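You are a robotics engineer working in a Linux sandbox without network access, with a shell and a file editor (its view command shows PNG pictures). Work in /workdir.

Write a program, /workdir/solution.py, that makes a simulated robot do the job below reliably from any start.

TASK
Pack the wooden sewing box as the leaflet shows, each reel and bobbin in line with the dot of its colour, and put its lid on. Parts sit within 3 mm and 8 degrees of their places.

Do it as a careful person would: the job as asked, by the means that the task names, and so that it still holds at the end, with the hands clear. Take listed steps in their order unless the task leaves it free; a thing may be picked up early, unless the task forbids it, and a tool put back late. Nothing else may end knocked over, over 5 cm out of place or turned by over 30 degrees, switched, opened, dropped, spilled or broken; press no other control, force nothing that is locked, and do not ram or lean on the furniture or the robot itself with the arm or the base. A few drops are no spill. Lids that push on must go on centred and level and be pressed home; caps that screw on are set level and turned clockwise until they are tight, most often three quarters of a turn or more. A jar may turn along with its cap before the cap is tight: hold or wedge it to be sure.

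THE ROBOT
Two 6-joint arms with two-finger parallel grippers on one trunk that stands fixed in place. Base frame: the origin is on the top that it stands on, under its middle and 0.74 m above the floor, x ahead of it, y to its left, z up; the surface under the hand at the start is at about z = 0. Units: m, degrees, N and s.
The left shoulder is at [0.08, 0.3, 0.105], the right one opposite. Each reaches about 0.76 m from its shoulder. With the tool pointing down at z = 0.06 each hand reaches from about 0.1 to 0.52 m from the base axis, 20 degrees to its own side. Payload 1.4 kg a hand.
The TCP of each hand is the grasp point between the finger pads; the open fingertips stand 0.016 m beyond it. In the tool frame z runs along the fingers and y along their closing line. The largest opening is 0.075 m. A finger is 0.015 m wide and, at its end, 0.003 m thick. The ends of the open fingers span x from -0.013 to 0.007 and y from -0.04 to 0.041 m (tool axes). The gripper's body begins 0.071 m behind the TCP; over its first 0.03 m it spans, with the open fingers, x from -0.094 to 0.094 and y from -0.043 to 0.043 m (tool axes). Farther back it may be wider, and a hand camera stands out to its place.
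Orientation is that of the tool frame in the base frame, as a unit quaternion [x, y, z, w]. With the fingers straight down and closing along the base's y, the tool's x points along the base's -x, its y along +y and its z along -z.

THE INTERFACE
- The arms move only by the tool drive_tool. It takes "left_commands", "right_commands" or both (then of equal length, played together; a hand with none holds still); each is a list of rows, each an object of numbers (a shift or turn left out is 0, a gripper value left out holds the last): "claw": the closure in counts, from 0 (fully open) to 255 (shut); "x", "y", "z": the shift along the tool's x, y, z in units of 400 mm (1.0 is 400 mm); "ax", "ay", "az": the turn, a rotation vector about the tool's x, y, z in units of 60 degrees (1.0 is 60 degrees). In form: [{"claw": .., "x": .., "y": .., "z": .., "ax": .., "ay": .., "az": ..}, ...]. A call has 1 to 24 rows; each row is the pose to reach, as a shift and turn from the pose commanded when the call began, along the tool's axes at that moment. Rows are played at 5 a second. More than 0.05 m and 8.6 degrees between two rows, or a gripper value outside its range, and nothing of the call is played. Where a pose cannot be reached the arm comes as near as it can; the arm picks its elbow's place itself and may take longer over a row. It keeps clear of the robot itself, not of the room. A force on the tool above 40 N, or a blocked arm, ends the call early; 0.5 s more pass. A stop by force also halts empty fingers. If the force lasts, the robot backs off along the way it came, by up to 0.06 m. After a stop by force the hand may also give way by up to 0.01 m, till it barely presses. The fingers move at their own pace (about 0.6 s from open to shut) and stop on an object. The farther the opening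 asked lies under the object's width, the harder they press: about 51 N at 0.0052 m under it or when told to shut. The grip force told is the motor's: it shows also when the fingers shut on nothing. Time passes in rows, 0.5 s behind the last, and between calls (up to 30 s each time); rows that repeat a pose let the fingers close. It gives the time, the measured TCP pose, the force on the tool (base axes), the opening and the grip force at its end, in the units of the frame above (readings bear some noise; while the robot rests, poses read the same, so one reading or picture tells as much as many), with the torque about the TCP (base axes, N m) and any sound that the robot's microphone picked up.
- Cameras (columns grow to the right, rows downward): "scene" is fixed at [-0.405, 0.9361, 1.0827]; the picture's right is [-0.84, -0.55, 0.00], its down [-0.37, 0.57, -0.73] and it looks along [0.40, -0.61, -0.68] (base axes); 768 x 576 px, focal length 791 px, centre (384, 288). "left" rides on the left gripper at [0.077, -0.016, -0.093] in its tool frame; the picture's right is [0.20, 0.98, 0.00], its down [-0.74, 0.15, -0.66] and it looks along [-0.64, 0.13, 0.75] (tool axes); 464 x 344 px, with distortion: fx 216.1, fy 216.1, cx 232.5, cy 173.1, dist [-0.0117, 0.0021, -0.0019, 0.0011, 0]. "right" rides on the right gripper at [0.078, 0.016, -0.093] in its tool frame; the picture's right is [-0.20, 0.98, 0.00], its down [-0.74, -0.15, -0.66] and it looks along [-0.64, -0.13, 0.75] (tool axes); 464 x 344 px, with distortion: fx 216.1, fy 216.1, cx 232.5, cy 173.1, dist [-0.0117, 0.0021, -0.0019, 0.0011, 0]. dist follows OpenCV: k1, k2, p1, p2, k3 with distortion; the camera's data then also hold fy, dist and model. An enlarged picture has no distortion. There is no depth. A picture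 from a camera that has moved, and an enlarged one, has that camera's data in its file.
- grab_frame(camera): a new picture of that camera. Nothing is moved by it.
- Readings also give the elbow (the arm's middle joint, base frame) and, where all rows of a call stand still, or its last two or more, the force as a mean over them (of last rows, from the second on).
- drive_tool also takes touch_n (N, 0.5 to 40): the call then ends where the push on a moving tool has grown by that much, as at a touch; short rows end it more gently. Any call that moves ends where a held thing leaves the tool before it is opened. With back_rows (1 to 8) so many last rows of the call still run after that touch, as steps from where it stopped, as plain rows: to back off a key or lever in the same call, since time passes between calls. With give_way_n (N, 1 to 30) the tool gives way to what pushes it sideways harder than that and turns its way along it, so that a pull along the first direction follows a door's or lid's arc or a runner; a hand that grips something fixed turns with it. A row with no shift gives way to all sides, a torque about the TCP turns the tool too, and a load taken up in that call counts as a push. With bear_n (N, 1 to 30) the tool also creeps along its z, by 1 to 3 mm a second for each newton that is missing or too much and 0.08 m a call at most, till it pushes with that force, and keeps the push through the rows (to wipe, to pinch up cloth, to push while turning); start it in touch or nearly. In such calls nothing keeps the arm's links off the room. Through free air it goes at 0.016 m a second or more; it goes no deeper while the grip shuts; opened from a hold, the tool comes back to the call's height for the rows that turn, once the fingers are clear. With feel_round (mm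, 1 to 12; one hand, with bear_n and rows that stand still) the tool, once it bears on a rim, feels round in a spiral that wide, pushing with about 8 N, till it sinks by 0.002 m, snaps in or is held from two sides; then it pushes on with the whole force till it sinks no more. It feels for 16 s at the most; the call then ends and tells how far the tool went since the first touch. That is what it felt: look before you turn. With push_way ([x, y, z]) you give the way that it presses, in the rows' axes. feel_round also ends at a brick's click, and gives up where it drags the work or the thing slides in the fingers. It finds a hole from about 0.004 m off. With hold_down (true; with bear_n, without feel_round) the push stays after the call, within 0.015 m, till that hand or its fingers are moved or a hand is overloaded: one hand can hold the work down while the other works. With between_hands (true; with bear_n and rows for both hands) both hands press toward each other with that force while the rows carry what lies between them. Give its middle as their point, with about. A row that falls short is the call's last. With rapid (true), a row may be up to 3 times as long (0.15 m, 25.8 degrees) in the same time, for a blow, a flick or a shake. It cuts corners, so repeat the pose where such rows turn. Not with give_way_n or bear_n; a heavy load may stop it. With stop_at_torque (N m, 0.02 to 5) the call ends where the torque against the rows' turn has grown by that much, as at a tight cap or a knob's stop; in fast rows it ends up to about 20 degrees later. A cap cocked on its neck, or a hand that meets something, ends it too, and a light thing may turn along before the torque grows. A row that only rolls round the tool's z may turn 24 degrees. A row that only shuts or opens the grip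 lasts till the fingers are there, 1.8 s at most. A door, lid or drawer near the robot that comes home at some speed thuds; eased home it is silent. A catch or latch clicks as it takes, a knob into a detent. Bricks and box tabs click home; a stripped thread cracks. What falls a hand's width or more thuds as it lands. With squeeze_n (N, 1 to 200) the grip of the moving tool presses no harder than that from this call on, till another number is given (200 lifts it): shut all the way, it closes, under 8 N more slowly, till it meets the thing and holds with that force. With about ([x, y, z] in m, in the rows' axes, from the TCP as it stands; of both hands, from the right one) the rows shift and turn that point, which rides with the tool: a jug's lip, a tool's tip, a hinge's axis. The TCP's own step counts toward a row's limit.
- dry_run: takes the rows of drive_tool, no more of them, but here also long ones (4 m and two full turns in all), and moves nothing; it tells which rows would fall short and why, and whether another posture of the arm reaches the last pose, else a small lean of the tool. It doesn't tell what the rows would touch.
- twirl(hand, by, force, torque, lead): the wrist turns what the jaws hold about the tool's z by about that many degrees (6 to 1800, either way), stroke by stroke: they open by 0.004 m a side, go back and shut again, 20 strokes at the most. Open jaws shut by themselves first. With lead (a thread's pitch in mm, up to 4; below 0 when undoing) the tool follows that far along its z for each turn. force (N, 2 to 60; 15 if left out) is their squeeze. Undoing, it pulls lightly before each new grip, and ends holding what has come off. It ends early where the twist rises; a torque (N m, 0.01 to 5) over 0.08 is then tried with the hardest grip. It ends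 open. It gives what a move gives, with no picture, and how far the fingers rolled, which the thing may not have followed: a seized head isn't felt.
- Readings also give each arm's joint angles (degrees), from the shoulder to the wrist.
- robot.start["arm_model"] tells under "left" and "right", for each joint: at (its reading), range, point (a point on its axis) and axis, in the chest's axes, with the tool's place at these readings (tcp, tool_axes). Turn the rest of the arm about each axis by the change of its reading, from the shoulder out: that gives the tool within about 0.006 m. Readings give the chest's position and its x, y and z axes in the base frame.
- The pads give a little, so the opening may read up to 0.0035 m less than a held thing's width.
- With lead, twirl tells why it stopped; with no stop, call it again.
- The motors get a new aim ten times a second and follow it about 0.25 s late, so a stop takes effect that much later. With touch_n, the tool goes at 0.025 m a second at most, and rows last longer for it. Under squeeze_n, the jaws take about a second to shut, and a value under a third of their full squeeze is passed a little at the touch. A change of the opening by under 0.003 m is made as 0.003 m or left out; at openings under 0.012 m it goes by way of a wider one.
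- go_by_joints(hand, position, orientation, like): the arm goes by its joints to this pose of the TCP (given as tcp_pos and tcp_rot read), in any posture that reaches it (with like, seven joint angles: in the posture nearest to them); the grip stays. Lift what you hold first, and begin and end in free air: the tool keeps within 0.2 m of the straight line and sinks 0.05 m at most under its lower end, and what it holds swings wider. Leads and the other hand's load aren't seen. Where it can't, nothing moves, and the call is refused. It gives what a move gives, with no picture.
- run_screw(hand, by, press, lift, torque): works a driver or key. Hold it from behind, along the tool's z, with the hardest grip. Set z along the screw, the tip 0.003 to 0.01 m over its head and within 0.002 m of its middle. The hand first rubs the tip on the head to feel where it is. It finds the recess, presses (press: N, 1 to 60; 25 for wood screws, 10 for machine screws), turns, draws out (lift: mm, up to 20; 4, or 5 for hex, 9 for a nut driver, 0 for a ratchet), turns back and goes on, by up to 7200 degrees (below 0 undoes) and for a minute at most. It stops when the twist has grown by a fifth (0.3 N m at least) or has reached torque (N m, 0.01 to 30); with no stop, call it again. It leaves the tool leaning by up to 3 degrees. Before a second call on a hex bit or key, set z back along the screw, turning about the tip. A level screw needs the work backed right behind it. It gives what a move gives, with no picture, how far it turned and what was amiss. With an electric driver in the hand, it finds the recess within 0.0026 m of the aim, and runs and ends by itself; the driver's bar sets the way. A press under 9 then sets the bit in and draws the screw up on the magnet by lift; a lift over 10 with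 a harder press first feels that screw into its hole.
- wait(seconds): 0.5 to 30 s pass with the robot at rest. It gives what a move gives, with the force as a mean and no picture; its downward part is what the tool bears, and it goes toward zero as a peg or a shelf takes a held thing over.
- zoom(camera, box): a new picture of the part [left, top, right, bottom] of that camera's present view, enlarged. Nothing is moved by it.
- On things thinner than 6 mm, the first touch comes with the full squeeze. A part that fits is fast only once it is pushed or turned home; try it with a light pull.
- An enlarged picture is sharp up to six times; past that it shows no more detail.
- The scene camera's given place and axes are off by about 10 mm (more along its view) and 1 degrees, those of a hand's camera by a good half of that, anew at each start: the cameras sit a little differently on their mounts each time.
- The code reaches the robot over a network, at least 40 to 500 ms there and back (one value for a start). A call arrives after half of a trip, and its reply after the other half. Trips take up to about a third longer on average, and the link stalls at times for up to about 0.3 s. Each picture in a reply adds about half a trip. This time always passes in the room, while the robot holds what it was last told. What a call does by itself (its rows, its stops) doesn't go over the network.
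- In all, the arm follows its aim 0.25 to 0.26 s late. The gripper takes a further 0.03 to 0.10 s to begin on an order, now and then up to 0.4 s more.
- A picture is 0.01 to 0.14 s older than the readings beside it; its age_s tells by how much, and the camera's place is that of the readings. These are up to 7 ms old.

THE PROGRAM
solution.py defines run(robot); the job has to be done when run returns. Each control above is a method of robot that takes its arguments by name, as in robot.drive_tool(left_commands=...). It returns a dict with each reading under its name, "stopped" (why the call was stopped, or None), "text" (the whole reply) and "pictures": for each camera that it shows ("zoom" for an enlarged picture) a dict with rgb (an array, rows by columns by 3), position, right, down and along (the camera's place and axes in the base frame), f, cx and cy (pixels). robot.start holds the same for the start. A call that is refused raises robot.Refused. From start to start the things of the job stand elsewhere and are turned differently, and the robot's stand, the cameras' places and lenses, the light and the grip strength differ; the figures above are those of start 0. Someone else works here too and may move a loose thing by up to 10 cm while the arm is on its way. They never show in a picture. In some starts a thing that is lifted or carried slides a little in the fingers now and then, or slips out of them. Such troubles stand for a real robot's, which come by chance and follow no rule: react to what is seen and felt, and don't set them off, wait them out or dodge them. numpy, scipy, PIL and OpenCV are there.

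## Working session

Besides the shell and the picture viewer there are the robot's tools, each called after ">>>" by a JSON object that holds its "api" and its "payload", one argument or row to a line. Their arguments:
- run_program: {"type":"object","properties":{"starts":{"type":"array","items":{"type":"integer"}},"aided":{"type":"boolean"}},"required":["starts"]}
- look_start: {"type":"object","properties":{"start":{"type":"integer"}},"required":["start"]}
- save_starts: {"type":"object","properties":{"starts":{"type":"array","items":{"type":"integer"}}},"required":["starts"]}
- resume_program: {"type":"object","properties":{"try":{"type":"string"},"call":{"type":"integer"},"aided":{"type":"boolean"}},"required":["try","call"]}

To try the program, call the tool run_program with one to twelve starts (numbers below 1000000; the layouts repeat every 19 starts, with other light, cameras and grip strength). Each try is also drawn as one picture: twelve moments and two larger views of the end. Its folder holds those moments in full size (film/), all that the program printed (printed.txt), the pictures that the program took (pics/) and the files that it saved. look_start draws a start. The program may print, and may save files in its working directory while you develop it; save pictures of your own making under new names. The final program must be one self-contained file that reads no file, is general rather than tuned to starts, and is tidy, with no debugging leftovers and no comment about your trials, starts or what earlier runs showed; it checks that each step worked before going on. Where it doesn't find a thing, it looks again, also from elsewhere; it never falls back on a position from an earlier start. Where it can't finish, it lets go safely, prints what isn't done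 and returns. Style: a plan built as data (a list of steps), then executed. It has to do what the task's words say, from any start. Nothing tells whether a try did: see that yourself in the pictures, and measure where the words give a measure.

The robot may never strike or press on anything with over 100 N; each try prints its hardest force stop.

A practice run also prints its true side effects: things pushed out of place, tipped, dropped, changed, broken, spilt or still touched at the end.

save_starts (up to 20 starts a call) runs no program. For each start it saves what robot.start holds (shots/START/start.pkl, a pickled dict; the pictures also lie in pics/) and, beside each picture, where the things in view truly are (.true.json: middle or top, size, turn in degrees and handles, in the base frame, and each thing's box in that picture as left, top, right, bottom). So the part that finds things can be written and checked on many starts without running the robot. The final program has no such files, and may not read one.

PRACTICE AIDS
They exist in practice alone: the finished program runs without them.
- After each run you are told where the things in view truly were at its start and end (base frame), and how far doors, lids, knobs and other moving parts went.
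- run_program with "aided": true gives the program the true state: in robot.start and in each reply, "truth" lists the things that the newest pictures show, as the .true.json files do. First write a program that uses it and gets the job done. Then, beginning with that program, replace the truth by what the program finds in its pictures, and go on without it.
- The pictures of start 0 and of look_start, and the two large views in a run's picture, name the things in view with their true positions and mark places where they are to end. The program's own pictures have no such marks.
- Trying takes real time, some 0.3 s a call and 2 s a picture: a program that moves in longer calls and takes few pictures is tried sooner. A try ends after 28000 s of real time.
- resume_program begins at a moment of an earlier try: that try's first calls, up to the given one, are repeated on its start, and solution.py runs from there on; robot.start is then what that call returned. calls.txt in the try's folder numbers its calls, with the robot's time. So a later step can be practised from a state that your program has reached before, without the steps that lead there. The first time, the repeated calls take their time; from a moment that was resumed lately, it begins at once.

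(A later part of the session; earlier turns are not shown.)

```bash
cd /workdir && cat mod/geometry.py mod/shapes.py
```

```text
import contextlib
import dataclasses
import functools
import itertools

import cv2
import numpy as np
from scipy.linalg import block_diag
from scipy.optimize import linear_sum_assignment
from scipy.spatial import ConvexHull
from scipy.spatial.transform import Rotation

# ---------------------------------------------------------------- geometry

MM, DEG = 0.001, np.pi / 180
X, Y, Z = range(3)


def turn(axis, angle):
    """Poses turned about one axis; like shift, inv and apply it takes whole arrays."""
    T, i, j = np.tile(np.eye(4), (*np.shape(angle), 1, 1)), (axis + 1) % 3, (axis + 2) % 3
    T[..., i, i] = T[..., j, j] = np.cos(angle)
    T[..., j, i], T[..., i, j] = np.sin(angle), -np.sin(angle)
    return T


def shift(x=0.0, y=0.0, z=0.0):
    T = np.tile(np.eye(4), (*np.broadcast(x, y, z).shape, 1, 1))
    T[..., X, 3], T[..., Y, 3], T[..., Z, 3] = x, y, z
    return T


def pose(rotation, position):
    T = shift(*np.transpose(position))
    T[..., :3, :3] = rotation.as_matrix()
    return T


def inv(T):
    return np.linalg.inv(T)


def apply(T, points):
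    points = np.asarray(points)
    return points @ np.swapaxes(T[..., :3, :3], -1, -2) + (T[..., None, :3, 3] if points.ndim > 1 else T[..., :3, 3])


def dot(a, b):
    return np.einsum('...i,...i', a, b)


def length(v):
    return np.sqrt(dot(v, v))


def unit(v):
    return v / (length(v)[..., None] + 1e-12)


def angle_between(a, b):
    return np.arccos(np.clip(dot(a, b), -1, 1))


def twist(d, pivot):
    """The motion that shifts by d[:3] and turns by the rotation vector d[3:] about pivot."""
    return pose(Rotation.from_rotvec(d[..., 3:]), d[..., :3] + pivot) @ shift(*np.negative(pivot))


def untwist(T, pivot):
    return np.concatenate([apply(T, pivot) - pivot, Rotation.from_matrix(T[..., :3, :3]).as_rotvec()], -1)


def spread(mm, degrees):
    """The covariance of a twist."""
    return np.diag(np.r_[np.broadcast_to(mm, 3) * MM, np.broadcast_to(degrees, 3) * DEG] ** 2)


# ---------------------------------------------------------------- the arms' build

SIDE = {'left': 1, 'right': -1}
SHOULDER = {hand: np.array([0.06, 0.3 * side, 0.105]) for hand, side in SIDE.items()}
LOWEST, HIGHEST = np.array([[-148, -88, 2, -88, -88, -118], [148, 118, 175, 88, 88, 118]]) * DEG
UPPER_ARM, FOREARM, FOREARM_RISE, WRIST = 0.264, 0.245, 0.06, 0.074
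FLANGE = shift(0.1663, 0, -0.044) @ turn(Y, 90 * DEG)
LINKS = ((np.eye(4), Z), (shift(0.02), Y), (shift(z=UPPER_ARM) @ turn(Y, -90 * DEG), Y),
         (shift(FOREARM, 0, FOREARM_RISE), Y), (shift(WRIST), Z), (np.eye(4), X))
# Balls that enclose an arm: link, x, y, z, radius (mm). Link 6 is the tool.
BALLS = np.array([(0, 0, 0, -70, 48), (0, 12, 0, -10, 55), *((1, 0, 0, z, 40) for z in range(50, 240, 30)), (1, 0, 0, 264, 62),
                  (2, 10, 0, 45, 64), (2, 55, 0, 55, 58), *((2, x, 0, 60, 38) for x in range(95, 220, 30)), (2, 245, 0, 60, 52),
                  (3, 35, 0, 40, 48), (3, 74, 0, 60, 46), (4, 10, 0, 0, 42), (5, 55, 0, 0, 42), (6, -44, 0, -80, 55),
                  *((6, x, y, -68, 32) for x in (-72, -38, -4) for y in (-45, 45)), (6, -10, 27, -20, 38), (6, -10, -27, -20, 38),
                  (6, 20, 0, -118, 28), (6, 52, 0, -110, 26), (6, 83, 0, -100, 34)])
POLE = np.array([(-0.365 * (z - 0.1), 0, z, 0.024) for z in np.arange(0.16, 0.66, 0.02)])
FOOT = np.array([(0, 0, z, 0.05) for z in np.arange(0, 0.045, 0.01)])


def link_poses(hand, q):
    poses, T = [], shift(*SHOULDER[hand])
    for i, (offset, axis) in enumerate(LINKS):
        T = T @ offset @ turn(axis, q[..., i])
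        poses.append(T)
    return np.stack([*poses, T @ FLANGE], -3)


def forward(hand, q):
    return link_poses(hand, q)[..., -1, :, :]


def arm_balls(hand, q):
    T = link_poses(hand, q)[..., BALLS[:, 0], :3, :]
    centres = (T[..., :3] @ (BALLS[:, 1:4, None] * MM))[..., 0] + T[..., 3]
    return np.concatenate([centres, np.broadcast_to(BALLS[:, 4:] * MM, (*centres.shape[:-1], 1))], -1)


def inverse(hand, T):
    """The joint angles for tool poses; out of reach, the elbow's angle lies beyond its range."""
    T = shift(*-SHOULDER[hand]) @ T @ inv(FLANGE)
    base = np.arctan2(T[..., Y, 3], T[..., X, 3])
    T = turn(Z, -base) @ T
    pitch = np.arctan2(-T[..., Z, X], T[..., X, X])
    out, up = T[..., X, 3] - 0.02 - WRIST * np.cos(pitch), T[..., Z, 3] + WRIST * np.sin(pitch)
    fore = np.hypot(FOREARM, FOREARM_RISE)
    cosine = (out ** 2 + up ** 2 - UPPER_ARM ** 2 - fore ** 2) / (2 * UPPER_ARM * fore)
    bend = np.arccos(np.clip(cosine, -1, 1))
    shoulder = np.arctan2(out, up) - np.arctan2(fore * np.sin(bend), UPPER_ARM + fore * np.cos(bend))
    elbow = bend + np.arctan2(FOREARM_RISE, FOREARM)
    return np.stack([base, shoulder, np.where(cosine < 1, elbow, -1.0), pitch - shoulder - elbow + np.pi / 2,
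                     np.arcsin(np.clip(T[..., Y, X], -1, 1)), np.arctan2(-T[..., Y, Z], T[..., Y, Y])], -1)


def joint_room(q):
    """How far the joints are from their stops, and the elbow from being stretched."""
    return np.minimum(np.minimum(q - LOWEST, HIGHEST - q).min(-1), (q[..., 2] - 28 * DEG) / 2)
from geometry import *

# ---------------------------------------------------------------- shapes

PAINT = dict(wall=(165, 110, 70), beech=(228, 195, 145), felt=(52, 70, 70), table=(195, 195, 195), board=(150, 110, 80),
             lid=(195, 135, 85), white=(235, 235, 235), black=(50, 50, 55), red=(200, 55, 55), blue=(65, 105, 205),
             yellow=(225, 190, 50), pink=(240, 155, 200), green=(65, 140, 85), purple=(125, 70, 190), brass=(215, 145, 30),
             gold=(235, 190, 80), chalk=(150, 190, 245), steel=(200, 190, 185), grip=(55, 55, 58), bore=(70, 55, 40),
             plate=(85, 85, 92), foot=(140, 140, 142), paper=(240, 240, 240), ink=(110, 65, 35))
PAINTS, RGB = list(PAINT), np.array(list(PAINT.values()), float)
THREADS = ('white', 'black', 'red', 'blue', 'yellow')


class Shape:
    """A rigid thing made of blocks (x0, x1, y0, y1, z0, z1, paint), upright rounds (x, y, z0, z1, r0, r1, bore, paint)
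    and wedges (four corners, the four corners that they are joined to, paint), all in mm."""

    def __init__(self, blocks=(), rounds=(), wedges=(), pitch=2.0):
        self.blocks = np.sort(np.array([b[:6] for b in blocks], float).reshape(-1, 3, 2)) * MM
        self.rounds = np.array([r[:7] for r in rounds], float).reshape(-1, 7) * MM
        self.paints = np.array([PAINTS.index(s[-1]) for s in (*blocks, *rounds, *wedges)])
        self.hulls, planes, lines, circles, flanks = [], [], [], [], []
        for b in self.blocks:
            corners = np.array(list(itertools.product(*b)))
            self.hulls.append(corners)
            lines += [(corners[i], corners[i | bit]) for i in range(8) for bit in (1, 2, 4) if not i & bit]
        for x, y, z0, z1, r0, r1, bore in self.rounds:
            a = np.arange(16) * np.pi / 8
            self.hulls.append(np.vstack([np.c_[x + r * np.cos(a), y + r * np.sin(a), z + 0 * a] for z, r in ((z0, r0), (z1, r1))]))
            circles += [(x, y, round(z, 3 if z1 - z0 < 0.3 * MM else 6), r) for z, r in ((z0, r0), (z1, r1), (z0, bore), (z1, bore)) if r > 0]
            n = round((z1 - z0) / MM / pitch * 1.5)
            flanks += [(x, y, z0 + t * (z1 - z0), r0 + t * (r1 - r0), (r1 - r0) / (z1 - z0)) for t in (np.arange(n) + 0.5) / max(n, 1)]
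        for a, b, _ in wedges:
            a, b = np.array(a) * MM, np.array(b) * MM
            self.hulls.append(np.vstack([a, b]))
            planes.append(np.resize(ConvexHull(self.hulls[-1]).equations, (12, 4)))
            lines += [*zip(a, b), *zip(a, np.roll(a, 1, 0))]
        points, ways = [], []
        for p, q in lines:
            n = int(np.clip(length(q - p) / MM / pitch + 0.4, 1, 60))
            points.append(p + (q - p) * (np.arange(n)[:, None] + 0.5) / n)
            ways.append(np.tile(unit(q - p), (n, 1)))
        for x, y, z, r in sorted(set(circles)):
            a = np.linspace(0, 2 * np.pi, max(10, round(2 * np.pi * r / MM / pitch)), endpoint=False)
            points.append(np.c_[x + r * np.cos(a), y + r * np.sin(a), z + 0 * a])
            ways.append(np.c_[-np.sin(a), np.cos(a), 0 * a])
        self.points, self.ways, self.flanks = np.vstack(points), np.vstack(ways), np.array(flanks).reshape(-1, 5)
        self.wedges, self.middles = np.array(planes), np.array([hull.mean(0) for hull in self.hulls])
        self.reaches = np.array([length(hull - hull.mean(0)).max() for hull in self.hulls])
        self.lo, self.hi = self.points.min(0), self.points.max(0)
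        self.centre = (self.lo + self.hi) / 2
        self.radius = length(np.vstack(self.hulls) - self.centre).max()
        self.corners = np.array(list(itertools.product(*zip(self.lo, self.hi))))

    def edges(self, eye):
        """Points on the creases and on the outline as seen from eye, and the edges' directions there."""
        x, y, z, r, slope = self.flanks.T
        half = np.arccos(np.clip((r + slope * (eye[Z] - z)) / (np.hypot(eye[X] - x, eye[Y] - y) + 1e-9), -1, 1))
        points, ways = [self.points], [self.ways]
        for a in np.arctan2(eye[Y] - y, eye[X] - x) + np.array([half, -half]):
            points.append(np.c_[x + r * np.cos(a), y + r * np.sin(a), z])
            ways.append(unit(np.c_[slope * np.cos(a), slope * np.sin(a), np.ones(len(a))]))
        return np.vstack(points), np.vstack(ways)

    def hit(self, eye, rays):
        """Wherever rays meet the shape, the farthest first: which ray, how far, the normal and the paint."""
        o = eye - self.middles
        piece, ray = np.nonzero((o @ rays.T) ** 2 > (dot(o, o) - self.reaches ** 2)[:, None])
        rays, first, found = np.where(np.abs(rays) < 1e-9, 1e-9, rays), 0, [(ray[:0], np.zeros(0), np.zeros((0, 3)), ray[:0])]
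        for pieces, faces in ((self.blocks, block_faces), (self.rounds, round_faces), (self.wedges, wedge_faces)):
            some = slice(*np.searchsorted(piece, (first, first + len(pieces))))
            if some.stop > some.start:
                for t, met, normal, inner in faces(pieces[piece[some] - first], eye, rays[ray[some]]):
                    k = np.flatnonzero(met & (t > 0))
                    found.append((ray[some][k], t[k], normal(k), np.where(inner, PAINTS.index('bore'), self.paints[piece[some][k]])))
            first += len(pieces)
        ray, t, normal, paint = map(np.concatenate, zip(*found))
        order = np.argsort(-t)
        return ray[order], t[order], normal[order], paint[order]


def block_faces(blocks, eye, rays):
    t0, t1 = ((blocks[..., k] - eye).T / rays.T for k in (0, 1))
    near, far = np.minimum(t0, t1), np.maximum(t0, t1)
    t = np.maximum(np.maximum(near[X], near[Y]), near[Z])
    yield t, (t < far[X]) & (t < far[Y]) & (t < far[Z]), lambda k: -np.sign(rays[k]) * (near[:, k] == t[k]).T, False


def round_faces(rounds, eye, rays):
    x, y, z0, z1, r0, r1, bore = rounds.T
    (u, v, w), x, y, z, half = rays.T, eye[X] - x, eye[Y] - y, eye[Z] - (z0 + z1) / 2, (z1 - z0) / 2
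    t = (np.copysign(half, z) - z) / w
    rho = np.hypot(x + t * u, y + t * v)
    yield t, (rho >= bore) & (rho < np.where(z > 0, r1, r0)), lambda k: np.sign(z[k, None]) * (0, 0, 1), False
    cone = (r1 - r0) / (z1 - z0)
    for r, slope, root in (((r0 + r1) / 2 + cone * z, cone, -1), (bore, 0 * cone, 1)):
        a, b = u * u + v * v - (slope * w) ** 2, u * x + v * y - r * slope * w
        square = b * b - a * (x * x + y * y - r * r)
        t = (root * np.sqrt(np.abs(square)) - b) / (a + 1e-18)
        px, py = x + t * u, y + t * v
        yield (t, (square > 0) & (np.abs(z + t * w) < half),
               lambda k: unit(np.stack([-root * px[k], -root * py[k], -slope[k] * np.hypot(px[k], py[k])], 1)), root > 0 and bore.max() < 7.6 * MM)


def wedge_faces(planes, eye, rays):
    slope = dot(planes[..., :3], rays[:, None]) + 1e-12
    t = -(planes[..., :3] @ eye + planes[..., 3]) / slope
    near = np.where(slope < 0, t, 0).max(1)
    yield near, near < np.where(slope < 0, np.inf, t).min(1), lambda k: np.zeros((len(k), 3)), False


class Body:
    def __init__(self, shape, T):
        self.shape, self.T = shape, T

    @property
    def centre(self):
        return self.T[:3, :3] @ self.shape.centre + self.T[:3, 3]

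    @property
    def corners(self):
        return apply(self.T, self.shape.corners)


def cast(eye, rays, bodies):
    """What each ray meets first: the distance, which body, its paint and the colour that it should show."""
    n = len(rays)
    depth, who, paint, light = np.full(n, 9.0), np.full(n, -1), np.full(n, PAINTS.index('foot')), np.ones(n)
    o, radii = eye - np.array([body.centre for body in bodies]), np.array([body.shape.radius for body in bodies])
    within = (o @ rays.T) ** 2 > (dot(o, o) - radii ** 2)[:, None]
    for i in np.flatnonzero(within.any(1)):
        j, T = np.flatnonzero(within[i]), bodies[i].T
        ray, t, normal, coat = bodies[i].shape.hit((eye - T[:3, 3]) @ T[:3, :3], rays[j] @ T[:3, :3])
        near = t < depth[j[ray]]
        j = j[ray[near]]
        depth[j], who[j], paint[j], light[j] = t[near], i, coat[near], 0.5 + 0.5 * np.maximum(normal[near] @ T[Z, :3], -0.3)
    return depth, who, paint, RGB[paint] * light[:, None]


def buried(points, bodies, slack=2 * MM):
    """The share of some points that lie well inside other bodies."""
    inside = np.zeros(len(points), bool)
    for body in bodies:
        P, (x, y, z0, z1, r0, r1, _) = apply(inv(body.T), points)[:, None], body.shape.rounds.T
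        inside |= ((P > body.shape.blocks[..., 0] + slack) & (P < body.shape.blocks[..., 1] - slack)).all(2).any(1)
        inside |= ((np.hypot(P[..., X] - x, P[..., Y] - y) < np.minimum(r0, r1) - slack) & (P[..., Z] > z0 + slack) & (P[..., Z] < z1 - slack)).any(1)
    return inside.mean()


def frame(x, y, z0, z1, inner, outer, paint):
    """Four walls round a rectangle; inner and outer are half sizes."""
    return [block for s in (-1, 1) for block in (
        (x - outer[0], x + outer[0], y + s * inner[1], y + s * outer[1], z0, z1, paint),
        (x + s * inner[0], x + s * outer[0], y - inner[1], y + inner[1], z0, z1, paint))]


def lathe(*rounds):
    return Shape(rounds=[(0, 0, *r) for r in rounds], pitch=1.2)


QUARTERS = list(itertools.product((-1, 1), repeat=2))
FLOOR, SHELF, RIM = 8.6, 32.1, 68
COLUMNS, DOT_ROW = [-108 + 37 * i for i in range(5)], -41


@functools.cache
def box_shape(dots=()):
    blocks = [*frame(0, 0, 0, RIM, (130.2, 87.1), (138, 95), 'wall'), (-130.2, 130.2, -87.1, 87.1, 1, FLOOR, 'felt'),
              (-130.2, 56, -87.1, -36.2, FLOOR, SHELF, 'beech'), *frame(100, -62, FLOOR, 22, (20.7, 4.7), (23.9, 7.9), 'beech'),
              *((64 + 3.25 * s, 64 + 6.7 * s, 82.3 * t, 87.1 * t, FLOOR, 54.7, 'wall') for s, t in QUARTERS)]
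    rounds = [(-34, -2, FLOOR, 14.25, 27.7, 27.7, 24.6, 'beech'), (100, 52, FLOOR, 16.2, 23.7, 23.7, 20.55, 'beech'),
              (100, -26, FLOOR, 24.2, 11.6, 11.6, 8.45, 'beech'), (100, 6, FLOOR, 26.6, 8.5, 8.5, 0, 'beech'),
              (100, 6, 26.6, 35.5, 5.7, 5.7, 0, 'beech'), (100, 6, 35.5, 38.6, 5.7, 2.8, 0, 'beech')]
    for x in COLUMNS:
        rounds += [(x, 50, FLOOR, 33, 3.3, 3.3, 0, 'beech'), (x, 50, 33, 34.7, 3.3, 1.9, 0, 'beech'),
                   (x, -56, SHELF, 40.3, 2.55, 2.55, 0, 'beech'), (x, -56, 40.3, 41.3, 2.55, 1.3, 0, 'beech')]
    return Shape(blocks, rounds + [(x, DOT_ROW, SHELF, SHELF + 0.2, 4.4, 4.4, 0, dot) for x, dot in zip(COLUMNS, dots)])


TRAY = [(-139.9, 139.9, -119.8, 119.8, 0, 6, 'board'), *((135.4 * s, 139.9 * s, -119.8, 119.8, 6, 9.6, 'board') for s in (-1, 1))]
LID_BOARD = Shape(TRAY)
BOARD = Shape([*TRAY, *frame(9.9, 93.1, 6, 19.7, (4.7, 20.8), (8, 23.9), 'beech'),
               *((122 + 3.2 * s, 122 + 9 * s, 54.2 * t, 65.8 * t, 6, 19.5, 'beech') for s, t in QUARTERS)],
              [(9.9, 31.1, 6, 18, 11.9, 11.9, 8.8, 'beech'),
               *((x, y, 6, 11.5, 2.1, 2.1, 0, 'beech') for x, y in ((-110, 31), (-110, -31), (-110, -93), (-50, 31), (-50, -93)))])
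LEAFLET = Shape([*((x, x + 27, -210, 210, -2, 0, 'paper') for x in range(0, 297, 27)), (14, 81, -186, -86, 0, 0.2, 'ink')], pitch=4)
TABLE = Body(Shape([(-55, 800, -900, 1200, -30, 0, 'table')], pitch=100), np.eye(4))
STAND = Body(Shape([(24.6, 94.8, 200.7 * s, 400 * s, 0, 2, 'plate') for s in (-1, 1)], [(0, 0, 0, 44, 50, 50, 0, 'foot')]), np.eye(4))
POSTS = Body(Shape(rounds=[(0, 0, 44, 68, 43, 43, 0, 'grip'), (0, 0, 68, 108, 34, 30, 0, 'grip'), (-10, 0, 108, 175, 26, 26, 0, 'grip'),
                           *((60, 300 * s, 2, 140, 42, 42, 0, 'grip') for s in (-1, 1))]), np.eye(4))

# A finger's sections along the tool's z: z, back, front, thickness (mm).
FINGER = np.array([(16, -5.2, 4.6, 1.1), (13.4, -8.5, 7.1, 2.1), (-6.7, -24.2, 7, 5.3), (-20, -31.6, 7.8, 8.8),
                   (-42, -45.1, 9, 17.3), (-53, -60, 10, 22.5), (-61, -88, 11, 27.5), (-72, -88, 11, 27.5)])
PALM = Shape([(-94, 8, -43, 43, -95, -70, 'grip')], pitch=20)


@functools.cache
def finger_shape(side, sections=len(FINGER)):
    rings = [[(back, 0, z), (front, 0, z), (front, side * thick, z), (back + 0.3 * thick, 0.7 * side * thick, z)]
             for z, back, front, thick in FINGER[:sections]]
    return Shape(wedges=[(a, b, 'grip') for a, b in zip(rings, rings[1:])], pitch=1.0)


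def fingers(tool, opening, sections=len(FINGER)):
    return [Body(finger_shape(side, sections), tool @ shift(y=side * opening / 2)) for side in (-1, 1)]


def reel_shape(thread):
    return lathe((0, 1, 14.4, 15, 3.9, 'beech'), (1, 3, 15, 15, 3.9, 'beech'), (3, 41, 14.25, 14.25, 3.9, thread), (41, 43, 15, 15, 3.9, 'beech'),
                 (43, 44, 15, 14.4, 3.9, 'beech'), (44, 44.1, 12.5, 12.5, 4.5, thread), (-0.1, 0, 12.5, 12.5, 4.5, thread))


def bobbin_shape(thread):
    return lathe((0, 0.9, 10.27, 10.27, 3.1, thread), (0.9, 11, 9.5, 9.5, 3.1, thread), (11, 11.9, 10.27, 10.27, 3.1, thread))


DOME = [(23.5 + 18 * np.sin(a), 19.3 * np.cos(a)) for a in np.linspace(0, 88, 9) * DEG]
CUSHION = lathe((0, 1, 19.2, 20, 0, 'beech'), (1, 23.5, 20, 20, 0, 'beech'),
                *((z0, z1, r0, r1, 0, 'green') for (z0, r0), (z1, r1) in zip(DOME, DOME[1:])))
TAPE = lathe((0, 2, 22, 24, 0, 'pink'), (2, 16, 24, 24, 0, 'pink'), (16, 18, 24, 22, 0, 'pink'), (18, 18.1, 7, 7, 0, 'white'))
TUBE = lathe((0, 1, 7, 7.9, 0, 'purple'), (1, 24, 7.9, 7.9, 0, 'purple'), (24, 28, 7.9, 7.9, 0, 'steel'), (28, 51, 7.9, 7.9, 0, 'purple'),
             (51, 52, 7.9, 7, 0, 'purple'))
THIMBLE = lathe((0, 2, 9.1, 9.1, 7.5, 'brass'), (2, 4, 9.1, 8.5, 7.3, 'brass'), (4, 18, 8.5, 7.6, 6.5, 'brass'), (18, 21.1, 7.6, 6, 0, 'brass'),
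                (21.1, 22, 6, 0.1, 0, 'gold'))
CHALK = Shape([(-19.6, 19.6, -3.9, 3.9, 0, 39.8, 'chalk')], pitch=1.0)
DIVIDER = Shape([(-86.4, 86.4, -2.4, 2.4, 0, 50, 'beech')], pitch=1.5)
LID = Shape([(-129, 129, -86, 86, 0, 6, 'beech'), (-138, 138, -95, 95, 6, 12, 'lid'), (-30, 30, -8, 8, 12, 36, 'beech')])
```

```bash
cd /workdir && cat mod/vision.py mod/belief.py
```

```text
from shapes import *

# ---------------------------------------------------------------- pictures

# What a paint may look like in any light: ramps of hue (degrees), saturation and brightness (1 is a well lit table).
ANY = (-1, -1, 9, 9)
LOOKS = dict(red=((340, 350, 369, 377), (0.12, 0.3, 9, 9), ANY), pink=((275, 300, 348, 358), (0.06, 0.16, 0.52, 0.62), (0.2, 0.3, 9, 9)),
             yellow=((37, 42, 64, 75), (0.3, 0.55, 9, 9), ANY), brass=((24, 31, 50, 58), (0.56, 0.72, 9, 9), (0.1, 0.2, 9, 9)),
             gold=((30, 37, 58, 66), (0.25, 0.5, 9, 9), ANY), blue=((210, 219, 235, 247), (0.13, 0.4, 9, 9), (0.08, 0.15, 9, 9)),
             chalk=((185, 203, 224, 234), (0.1, 0.2, 0.42, 0.55), (0.3, 0.4, 9, 9)), green=((100, 120, 150, 163), (0.15, 0.33, 9, 9), ANY),
             purple=((245, 257, 290, 305), (0.2, 0.38, 9, 9), ANY), beech=((20, 28, 44, 54), (0.12, 0.25, 0.62, 0.74), (0.15, 0.3, 9, 9)),
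             black=(None, (-1, -1, 0.2, 0.4), (-1, -1, 0.36, 0.52)), white=(None, (-1, -1, 0.16, 0.28), (0.25, 0.4, 9, 9)),
             bore=(None, ANY, (-1, -1, 0.48, 0.72)), wood=((8, 17, 42, 50), (0.12, 0.25, 9, 9), ANY))

ALIKE = dict(white=('table', 'paper', 'foot'), black=('grip', 'felt', 'plate'))


def ramp(x, limits):
    a, b, c, d = limits
    return np.clip(np.minimum((x - a) / (b - a + 1e-6), (d - x) / (d - c + 1e-6)), 0, 1)


def camera_pose(picture):
    return pose(Rotation.from_matrix(np.c_[picture['right'], picture['down'], picture['along']]), picture['position'])


def white_balance(rgb):
    """Channel gains that make the light, nearly grey parts of a picture grey."""
    pixels, gain = rgb[::4, ::4].reshape(-1, 3).astype(float), np.ones(3)
    pixels = pixels[(pixels.max(1) < 250) & (pixels.min(1) > 90)]
    for limit in (0.25, 0.12, 0.08):
        grey = pixels[np.ptp(pixels * gain, axis=1) < limit * (pixels * gain).max(1)]
        if len(grey) > 50:
            gain = np.median(grey, 0).mean() / np.median(grey, 0)
    return gain


def sample(image, uv):
    flat = np.asarray(uv, np.float32).reshape(-1, 2)
    grid = np.vstack([flat, np.zeros((256 - len(flat) % 256, 2), np.float32)]).reshape(-1, 256, 2)
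    out = cv2.remap(image, grid, None, cv2.INTER_LINEAR, borderMode=cv2.BORDER_REPLICATE)
    return out.reshape(-1, *image.shape[2:])[:len(flat)].reshape(*np.shape(uv)[:-1], *image.shape[2:])


class View:
    """A pinhole picture; T is the camera's pose (x right, y down, z along)."""

    def __init__(self, name, picture, gain):
        self.name = name
        rgb, self.f, self.c = picture['rgb'], picture['f'], np.array([picture['cx'], picture['cy']]) - 0.5
        if 'dist' in picture:
            rgb = cv2.undistort(rgb, np.array([[self.f, 0, self.c[0]], [0, picture['fy'], self.c[1]], [0, 0, 1]]), np.array(picture['dist']))
        self.rgb = cv2.GaussianBlur(np.minimum(rgb * gain, 255 * gain.min()).astype(np.float32), (0, 0), 0.6)
        self.T, self.size = camera_pose(picture), np.array(rgb.shape[1::-1])
        self.hidden, self.maps = np.zeros(rgb.shape[:2], np.uint8), {}

    @property
    def eye(self):
        return self.T[:3, 3]

    def hsv(self):
        bright = max(np.percentile(self.rgb[::6, ::6].max(2), 90), 150)
        return cv2.split(cv2.cvtColor(self.rgb / np.float32(bright), cv2.COLOR_RGB2HSV))

    def likeness(self, paint):
        """How much each pixel looks like a paint, from 0 to 1."""
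        if paint not in self.maps:
            (hue, saturation, value), (hues, saturations, values) = self.hsv, LOOKS[paint]
            self.maps[paint] = ramp(saturation, saturations) * ramp(value, values)
            if hues:
                self.maps[paint] *= ramp(np.where(hue < hues[0], hue + 360, hue), hues)
        return self.maps[paint]

    def project(self, points):
        Q = (points - self.eye) @ self.T[:3, :3]
        return Q[..., :2] / np.maximum(Q[..., 2:], MM) * self.f + self.c

    def rays(self, uv):
        return unit(np.concatenate([(uv - self.c) / self.f, np.ones((*uv.shape[:-1], 1))], -1)) @ self.T[:3, :3].T

    def pixels_per_metre(self, point):
        return self.f / max((point - self.eye) @ self.T[:3, Z], 0.02)

    def shows(self, uv, rim=3):
        u = np.clip(np.round(uv), 0, self.size - 1).astype(int)
        return ((uv > rim) & (uv < self.size - 1 - rim)).all(-1) & (self.hidden[u[..., 1], u[..., 0]] == 0)

    def hide(self, balls):
        for ball in balls[(balls[:, :3] - self.eye) @ self.T[:3, Z] > balls[:, 3]]:
            centre = np.clip(self.project(ball[:3]), -2e4, 2e4).astype(int).tolist()
            cv2.circle(self.hidden, centre, int(ball[3] * self.pixels_per_metre(ball[:3])), 1, -1)

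    def covered(self, bodies, grow):
        """The pixels that some bodies cover, grown by so many pixels."""
        mask, k = np.zeros_like(self.hidden), np.ones((2 * int(abs(grow)) + 1,) * 2)
        for hull in (apply(body.T, hull) for body in bodies for hull in body.shape.hulls):
            cv2.fillConvexPoly(mask, cv2.convexHull(np.clip(self.project(hull), -2e4, 2e4).astype(np.int32)), 1)
        return (cv2.dilate if grow > 0 else cv2.erode)(mask, k) > 0

    def rectified(self, image, area, height, step):
        """An image as seen from above, for things at one height; rows run along x, columns along y."""
        x, y = np.meshgrid(np.arange(*area[0], step), np.arange(*area[1], step), indexing='ij')
        points = np.dstack([x, y, np.full(x.shape, height)])
        uv = self.project(points)
        return sample(image, uv), self.shows(uv), points


class Edges:
    """The edges of some bodies that a view should show, with the step in colour across them."""

    def __init__(self, view, bodies, others, most=1400):
        points, ways = zip(*(body.shape.edges(apply(inv(body.T), view.eye)) for body in bodies))
        P = np.vstack([apply(body.T, p) for body, p in zip(bodies, points)])
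        ways = np.vstack([w @ body.T[:3, :3].T for body, w in zip(bodies, ways)])
        uv, far = view.project(P), length(P - view.eye)
        ways = view.project(P + 1e-4 * ways) - uv
        index = np.flatnonzero(view.shows(uv) & (length(ways) * far > 2e-5 * view.f))
        if len(index) > most:
            index = index[np.linspace(0, len(index) - 1, most).astype(int)]
        normal, far = unit(ways[index]) @ [[0, 1], [-1, 0]], far[index]
        probes = uv[index] + np.array([-1.5, -0.15, 0.15, 1.5])[:, None, None] * normal
        depth, _, _, colour = cast(view.eye, view.rays(probes).reshape(-1, 3), [*bodies, *others])
        depth, colour = depth.reshape(4, -1), colour.reshape(4, -1, 3)
        change = length(np.diff(colour, axis=0))
        good = (change[1] > 30) & (change[0] + change[2] < 0.3 * change[1]) & (np.abs(depth[1:3].min(0) - far) < 1.5 * MM + 3 * far / view.f)
        self.index, self.P, self.normal, self.step = index[good], P[index[good]], normal[good], (colour[3] - colour[0])[good]

    def response(self, view, P, reach):
        """How well each place along each edge's normal, half a pixel apart, shows the expected step."""
        uv = view.project(P)[:, None] + np.arange(-2 * reach - 2, 2 * reach + 3)[:, None] / 2 * self.normal[:, None]
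        along = (self.normal @ [[0, 1], [-1, 0]])[:, None]
        profile = sum(sample(view.rgb, uv + k * along) for k in (-1, 0, 1)) / 3
        change = profile[:, 4:] - profile[:, :-4]
        agree = np.maximum((change * unit(self.step)[:, None]).sum(2), 0)
        return agree ** 2 / (length(change) + 1e-6) * view.shows(uv[:, 2:-2], 1)

    def offsets(self, view, P, reach):
        """The offset along each normal of the best edge nearby, and a weight for it."""
        R = self.response(view, P, reach + 1)
        s, each = np.arange(R.shape[1]) / 2 - reach - 1, np.arange(len(R))
        peak = np.pad((R[:, 1:-1] >= R[:, :-2]) & (R[:, 1:-1] > R[:, 2:]), ((0, 0), (1, 1)))
        k = np.clip((peak * R * np.exp(-0.5 * (s / reach) ** 2)).argmax(1), 1, len(s) - 2)
        a, b, c = (R[each, k + i] for i in (-1, 0, 1))
        return s[k] + np.clip(0.25 * (a - c) / (a - 2 * b + c - 1e-6), -0.25, 0.25), peak[each, k] * np.clip((b - 5) / 35, 0, 1)

    def jacobian(self, view, P, pivot):
        """Pixels along each normal for a shift and a turn about pivot."""
        Q = (P - view.eye) @ view.T[:3, :3]
        g = np.c_[self.normal, -(self.normal * Q[:, :2]).sum(1) / Q[:, Z]] * (view.f / Q[:, 2:]) @ view.T[:3, :3].T
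        return np.c_[g, np.cross(P - pivot, g)]


def best_twist(score, cov, first, later, stages):
    """A random search, ever narrower, for the twist with the best score(twists, stage) under a Gaussian prior."""
    rng, root, best = np.random.default_rng(0), np.linalg.cholesky(cov + 1e-14 * np.eye(6)), np.zeros((1, 6))
    for stage in range(stages):
        n, width = (later, 0.65 * 0.62 ** stage) if stage else (first, 1.1)
        tried = np.vstack([best, best[rng.integers(len(best), size=n)] + width * rng.standard_normal((n, 6))])
        merit = score(tried @ root.T, stage) - 0.002 * (tried ** 2).sum(1)
        best = tried[np.argsort(-merit)[:max(3, later // 16 >> stage)]]
    return root @ best[0]


class Fit:
    """Moves bodies, all as one, onto their edges in a view, under a Gaussian prior cov on a twist about pivot.
    info and pull are what the picture tells of that twist; score is the share of the edges that it shows."""

    def __init__(self, view, bodies, others, pivot, cov):
        d, prior = np.zeros(6), np.linalg.inv(cov + 1e-14 * np.eye(6))
        self.motion, self.cov, self.score, self.count, edges, rest = np.eye(4), cov, 0.0, 0, None, None
        for reaches in ((), (3, 2), (2, 1.5)):
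            M = twist(d, pivot)
            if not reaches or length(view.project(apply(M, rest)) - view.project(edges.P)).max() > 2.5:
                edges = Edges(view, [Body(b.shape, M @ b.T) for b in bodies], others)
                rest = apply(inv(M), edges.P)
            if len(rest) < 12:
                return
            if not reaches:
                d = self.search(view, edges, pivot, cov)
            for reach in reaches:
                P = apply(twist(d, pivot), rest)
                miss, weight = edges.offsets(view, P, int(np.ceil(reach)))
                J, step = edges.jacobian(view, P, pivot + d[:3]), np.zeros(6)
                for _ in range(4):
                    w = weight / (1 + ((miss - J @ step) / (0.3 * reach)) ** 2) ** 2 / 0.6 ** 2
                    self.info = J.T @ (J * w[:, None])
                    step = np.linalg.solve(self.info + prior, J.T @ (w * miss) - prior @ d)
                d = untwist(twist(step, pivot + d[:3]) @ twist(d, pivot), pivot)
        self.motion, self.cov, self.pull = twist(d, pivot), np.linalg.inv(self.info + prior), (self.info + prior) @ d
        self.score, self.count = float(np.mean((weight > 0.1) & (np.abs(miss - J @ step) < 1))), len(miss)

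    @staticmethod
    def search(view, edges, pivot, cov):
        pick = np.unique(np.linspace(0, len(edges.P) - 1, 350).astype(int))
        J = edges.jacobian(view, edges.P, pivot)[pick].astype(np.float32)
        wide = np.sqrt(np.percentile(np.einsum('ij,jk,ik->i', J, cov, J), 90))
        reach = int(np.clip(3 * wide, 4, 70))
        R = edges.response(view, edges.P, reach)[pick]
        R = (R / (R + 0.25 * length(edges.step[pick])[:, None])).astype(np.float32)

        def score(twists, stage):
            blur = max(0.8, min(wide / 2.5, 8) * 0.65 ** stage)
            table = np.pad(cv2.GaussianBlur(R, (int(8 * blur) * 2 + 1, 1), 2 * blur) * max(1, blur ** 0.7), ((0, 0), (1, 1)))
            k = np.clip(twists.astype(np.float32) @ J.T * 2 + (2 * reach + 1.5), 0, 4 * reach + 2).astype(np.int32)
            return table.ravel()[k + np.arange(len(J)) * table.shape[1]].mean(1)

        return best_twist(score, cov, int(np.clip(300 * wide, 400, 4000)), int(np.clip(100 * wide, 150, 700)), 7 if wide > 3 else 4)


class Patch:
    """Points on a body, with the paints that they should show, and points round it that should not show its colour.
    seen is the share of the body that nothing hides."""

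    def __init__(self, view, body, others, colour):
        n, reach = 27, 1.3 * body.shape.radius * view.pixels_per_metre(body.centre)
        uv = view.project(body.centre) + np.dstack(np.meshgrid(*[np.linspace(-reach, reach, n)] * 2)).reshape(-1, 2)
        rays, far = view.rays(uv), length(body.centre - view.eye)
        depth, who, paint, _ = cast(view.eye, rays, [body])
        behind, _, backdrop, _ = cast(view.eye, rays, others)
        on, shown = who == 0, view.shows(uv, 1)
        near = cv2.dilate(on.reshape(n, n).astype(np.uint8), cv2.getStructuringElement(cv2.MORPH_ELLIPSE, (5, 5))).ravel() > 0
        inside = on & shown & (depth < behind + 4 * MM)
        alike = np.isin(backdrop, [PAINTS.index(p) for p in (colour, *ALIKE.get(colour, ()))])
        around = near & ~on & shown & (behind > far - body.shape.radius) & ~alike
        self.view, self.body, self.seen = view, body, inside.sum() / max(on.sum(), 1)
        points, telling = view.eye + rays * np.where(on, depth, far)[:, None], np.where(alike & (paint == PAINTS.index(colour)), 0.03, 1.0)
        groups = [(PAINTS[p], inside & (paint == p)) for p in np.unique(paint[inside]) if PAINTS[p] in LOOKS]
        weights = np.array([np.sqrt(telling[group].sum()) * (1.6 if name == 'bore' else 1) for name, group in groups])
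        self.groups = [(name, points[group], w / max(weights.sum(), 6)) for (name, group), w in zip(groups, weights)]
        if around.any():
            self.groups.append((colour, points[around], -0.8 * around.sum() / (near & ~on).sum()))

    def score(self, twists, stage=None):
        M, total = twist(twists, self.body.centre), np.zeros(len(twists))
        for paint, P, weight in self.groups:
            total += weight * sample(self.view.likeness(paint), self.view.project(apply(M, P[::1 + len(P) // 60]))).mean(1)
        return total

    def search(self, cov, stages=4):
        d = best_twist(self.score, cov, 60 * stages, 25 * stages, stages)
        return twist(d, self.body.centre) @ self.body.T, self.score(d[None])[0]


class Sighting:
    """Where a view shows a body near a guessed pose: first by its colours, then by its edges."""

    def __init__(self, view, body, others, colour, cov):
        rough = Body(body.shape, Patch(view, body, others, colour).search(cov)[0])
        fit = Fit(view, [rough], others, rough.centre, cov * 0.5)
        self.T, self.cov, self.score = fit.motion @ rough.T, fit.cov, fit.score
        patch = Patch(view, Body(body.shape, self.T), others, colour)
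        self.seen, self.match = patch.seen, patch.score(np.zeros((1, 6)))[0]
        self.quality = (self.match + self.score) / 2 * min(1, 0.4 + 1.2 * self.seen)


def blobs(view, colour, radius, height, area, known, wooden, most):
    """Places where a patch of a colour, about so wide and so high, is not explained by the known bodies.
    Off the wooden bodies, white only tells by its shadows and its bore."""
    image = view.likeness(colour).copy()
    if colour == 'white':
        fine, value = max(0.8, 0.8 * MM * view.pixels_per_metre(np.r_[np.mean(area, 1), 0])), np.log(view.hsv[2] + 0.1)
        detail = np.abs(cv2.GaussianBlur(value, (0, 0), fine) - cv2.GaussianBlur(value, (0, 0), 2.5 * fine))
        image = np.where(view.covered(wooden, -2), image, np.clip(detail / 0.04 - 0.2, 0, 1) * ~view.covered([*wooden, *known], 3 * fine))
    image[view.covered(known, 1)] = 0
    step = 1.5 * MM
    image, shown, points = view.rectified(image, area, height, step)
    image = cv2.GaussianBlur(image * shown, (0, 0), 0.6 * radius / step) - cv2.GaussianBlur(image * shown, (0, 0), 1.6 * radius / step)
    peaks = (image > 0.08) & shown & (image >= cv2.dilate(image, np.ones((int(1.5 * radius / step) * 2 + 1,) * 2)))
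    return points[peaks][np.argsort(-image[peaks])[:most]]


def rectangles(view, half, height, area, most):
    """The likeliest poses of a wooden rectangle with these half sides that lies level at this height."""
    step = 2.5 * MM
    blur = max(0.5, 0.4 * step * view.pixels_per_metre(np.r_[np.mean(area, 1), 0]))
    image, shown, points = view.rectified(cv2.GaussianBlur(np.dstack([view.rgb, view.likeness('wood')]), (0, 0), blur), area, height, step)
    wood = cv2.dilate(image[..., 3], np.ones((3, 3))) * cv2.erode(shown.astype(np.uint8), np.ones((3, 3)))
    gradient = np.stack([cv2.Sobel(np.log(image[..., :3] + 20), -1, *order) / 8 for order in ((0, 1), (1, 0))], -1)
    gradient = np.take_along_axis(gradient, length(gradient).argmax(2)[..., None, None], 2)[:, :, 0]
    gradient = (gradient * (wood / (length(gradient) + 0.04))[..., None]).astype(np.float32)
    n, middle, found = int(np.hypot(*shown.shape)), np.array(shown.shape) / 2, []
    a, b = np.round(np.array(half) / step).astype(int)
    for yaw in np.arange(0, 180, 2.5) * DEG:
        R = turn(Z, yaw)[:2, :2]
        back = np.c_[R, middle - R @ (n / 2, n / 2)]
        along, across = np.moveaxis(np.abs(cv2.warpAffine(gradient, back[::-1][:, [1, 0, 2]], (n, n), flags=cv2.WARP_INVERSE_MAP | cv2.INTER_LINEAR)
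                                           @ R.astype(np.float32)), 2, 0)
        ends, sides = cv2.blur(np.maximum(along - 2 * across, 0), (2 * b + 1, 2)), cv2.blur(np.maximum(across - 2 * along, 0), (2, 2 * a + 1))
        total = sum(np.roll(np.sqrt(np.abs(line) + 0.02), k * s, axis) for line, k, axis in ((ends, a, 0), (sides, b, 1)) for s in (-1, 1))
        for _ in range(3):
            i, j = np.unravel_index(total.argmax(), total.shape)
            found.append((total[i, j], points[0, 0, :2] + back @ (i - 0.5, j - 0.5, 1) * step, yaw))
            total[max(i - 6, 0):i + 7, max(j - 6, 0):j + 7] = 0
    kept = []
    for _, place, yaw in sorted(found, key=lambda f: -f[0]):
        if all(length(place - p) > 0.015 or abs(np.sin(yaw - w)) > 0.12 for p, w in kept):
            kept.append((place, yaw))
    return [shift(*place) @ turn(Z, yaw) for place, yaw in kept[:most]]
from vision import *

# ---------------------------------------------------------------- where the cameras and hands truly are


def read_pose(reply, hand):
    return pose(Rotation.from_quat(reply[hand + '_tcp_rot']), reply[hand + '_tcp_pos'])


class Belief:
    """A Kalman filter over what the readings leave open: the cameras' mounts, the arms' bases, their joints' zeros and
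    play, and the places of the box and the board, which serve as landmarks. Joint angles are always those of the motors."""

    PLAY, MEMORY = 0.25 * DEG, 25 * DEG

    def __init__(self, start):
        priors = {'scene': spread(13, 1.1), 'box': spread(0, 0), 'board': spread(0, 0), 'load': spread(0, 0)}
        self.origin, self.q, self.shunned = {'scene': camera_pose(start['pictures']['scene'])}, {}, {hand: [] for hand in SIDE}
        for hand in SIDE:
            self.origin[hand] = inv(read_pose(start, hand)) @ camera_pose(start['pictures'][hand])
            self.q[hand] = inverse(hand, read_pose(start, hand))
            priors |= {hand: spread((5, 5, 8), 0.6), (hand, 'base'): spread(3, 0.15), (hand, 'zeros'): np.eye(6) * (1.7 * DEG) ** 2,
                       (hand, 'play'): np.eye(6) * self.PLAY ** 2}
        self.slot = {name: slice(6 * i, 6 * i + 6) for i, name in enumerate(priors)}
        self.x, self.P = np.zeros(6 * len(priors)), block_diag(*priors.values())

    def state(self, name, x=None):
        return (self.x if x is None else x)[..., self.slot[name]]

    def place(self, name, x=None):
        """The pose of a landmark or of the scene camera, or that of a hand's camera on its tool."""
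        return self.origin[name] @ twist(self.state(name, x), np.zeros(3))

    def base(self, hand, x=None):
        return twist(self.state((hand, 'base'), x), SHOULDER[hand])

    def offsets(self, hand, x=None):
        return self.state((hand, 'zeros'), x) + self.state((hand, 'play'), x)

    def tool(self, hand, q=None, x=None):
        return self.base(hand, x) @ forward(hand, (self.q[hand] if q is None else q) + self.offsets(hand, x))

    def joints(self, hand, T):
        return inverse(hand, inv(self.base(hand)) @ T) - self.offsets(hand)

    def balls(self, hand, q=None):
        return arm_balls(hand, (self.q[hand] if q is None else q) + self.offsets(hand))

    def camera(self, name, x=None):
        return self.tool(name, x=x) @ self.place(name, x) if name in SIDE else self.place(name, x)

    def loosen(self, name, cov, keep=1.0):
        s = self.slot[name]
        self.x[s] *= keep
        self.P[s] *= keep
        self.P[:, s] *= keep
        self.P[s, s] += cov

    def moved(self, hand, q, shaken=0.0):
        way = length(q - self.q[hand])
        keep = np.exp(-way / self.MEMORY - 0.12 * (way > 0.05 * DEG) - shaken)
        self.loosen((hand, 'play'), np.eye(6) * (1 - keep ** 2) * self.PLAY ** 2, keep)
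        self.q[hand] = q

    def put(self, name, T, cov):
        self.origin[name] = T
        self.loosen(name, cov, 0.0)

    def doubt(self, view, place, pivot):
        """How a thing at place(x) would seem to move in a view for a change of the state, and the covariance of that."""
        tried = self.x + 1e-5 * np.eye(len(self.x))
        H = untwist(self.camera(view.name) @ inv(self.camera(view.name, tried)) @ place(tried) @ inv(place(self.x)), pivot).T / 1e-5
        return H, H @ self.P @ H.T

    def learn(self, view, place, bodies, others, least=0.45, noise=spread(0.15, 0.06)):
        """Fits bodies that ride on place(x) in a view and, if enough of their edges show, takes that in."""
        view.T, pivot = self.camera(view.name), np.mean([body.centre for body in bodies], 0)
        H, S = self.doubt(view, place, pivot)
        S = S + noise
        fit = Fit(view, bodies, others, pivot, S)
        if fit.score >= least and fit.count >= 40:
            K = self.P @ H.T @ inv(np.eye(6) + fit.info @ S)
            self.x = self.x + K @ fit.pull
            self.P -= K @ fit.info @ H @ self.P
            self.P = (self.P + self.P.T) / 2
            view.T = self.camera(view.name)
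        return fit
```

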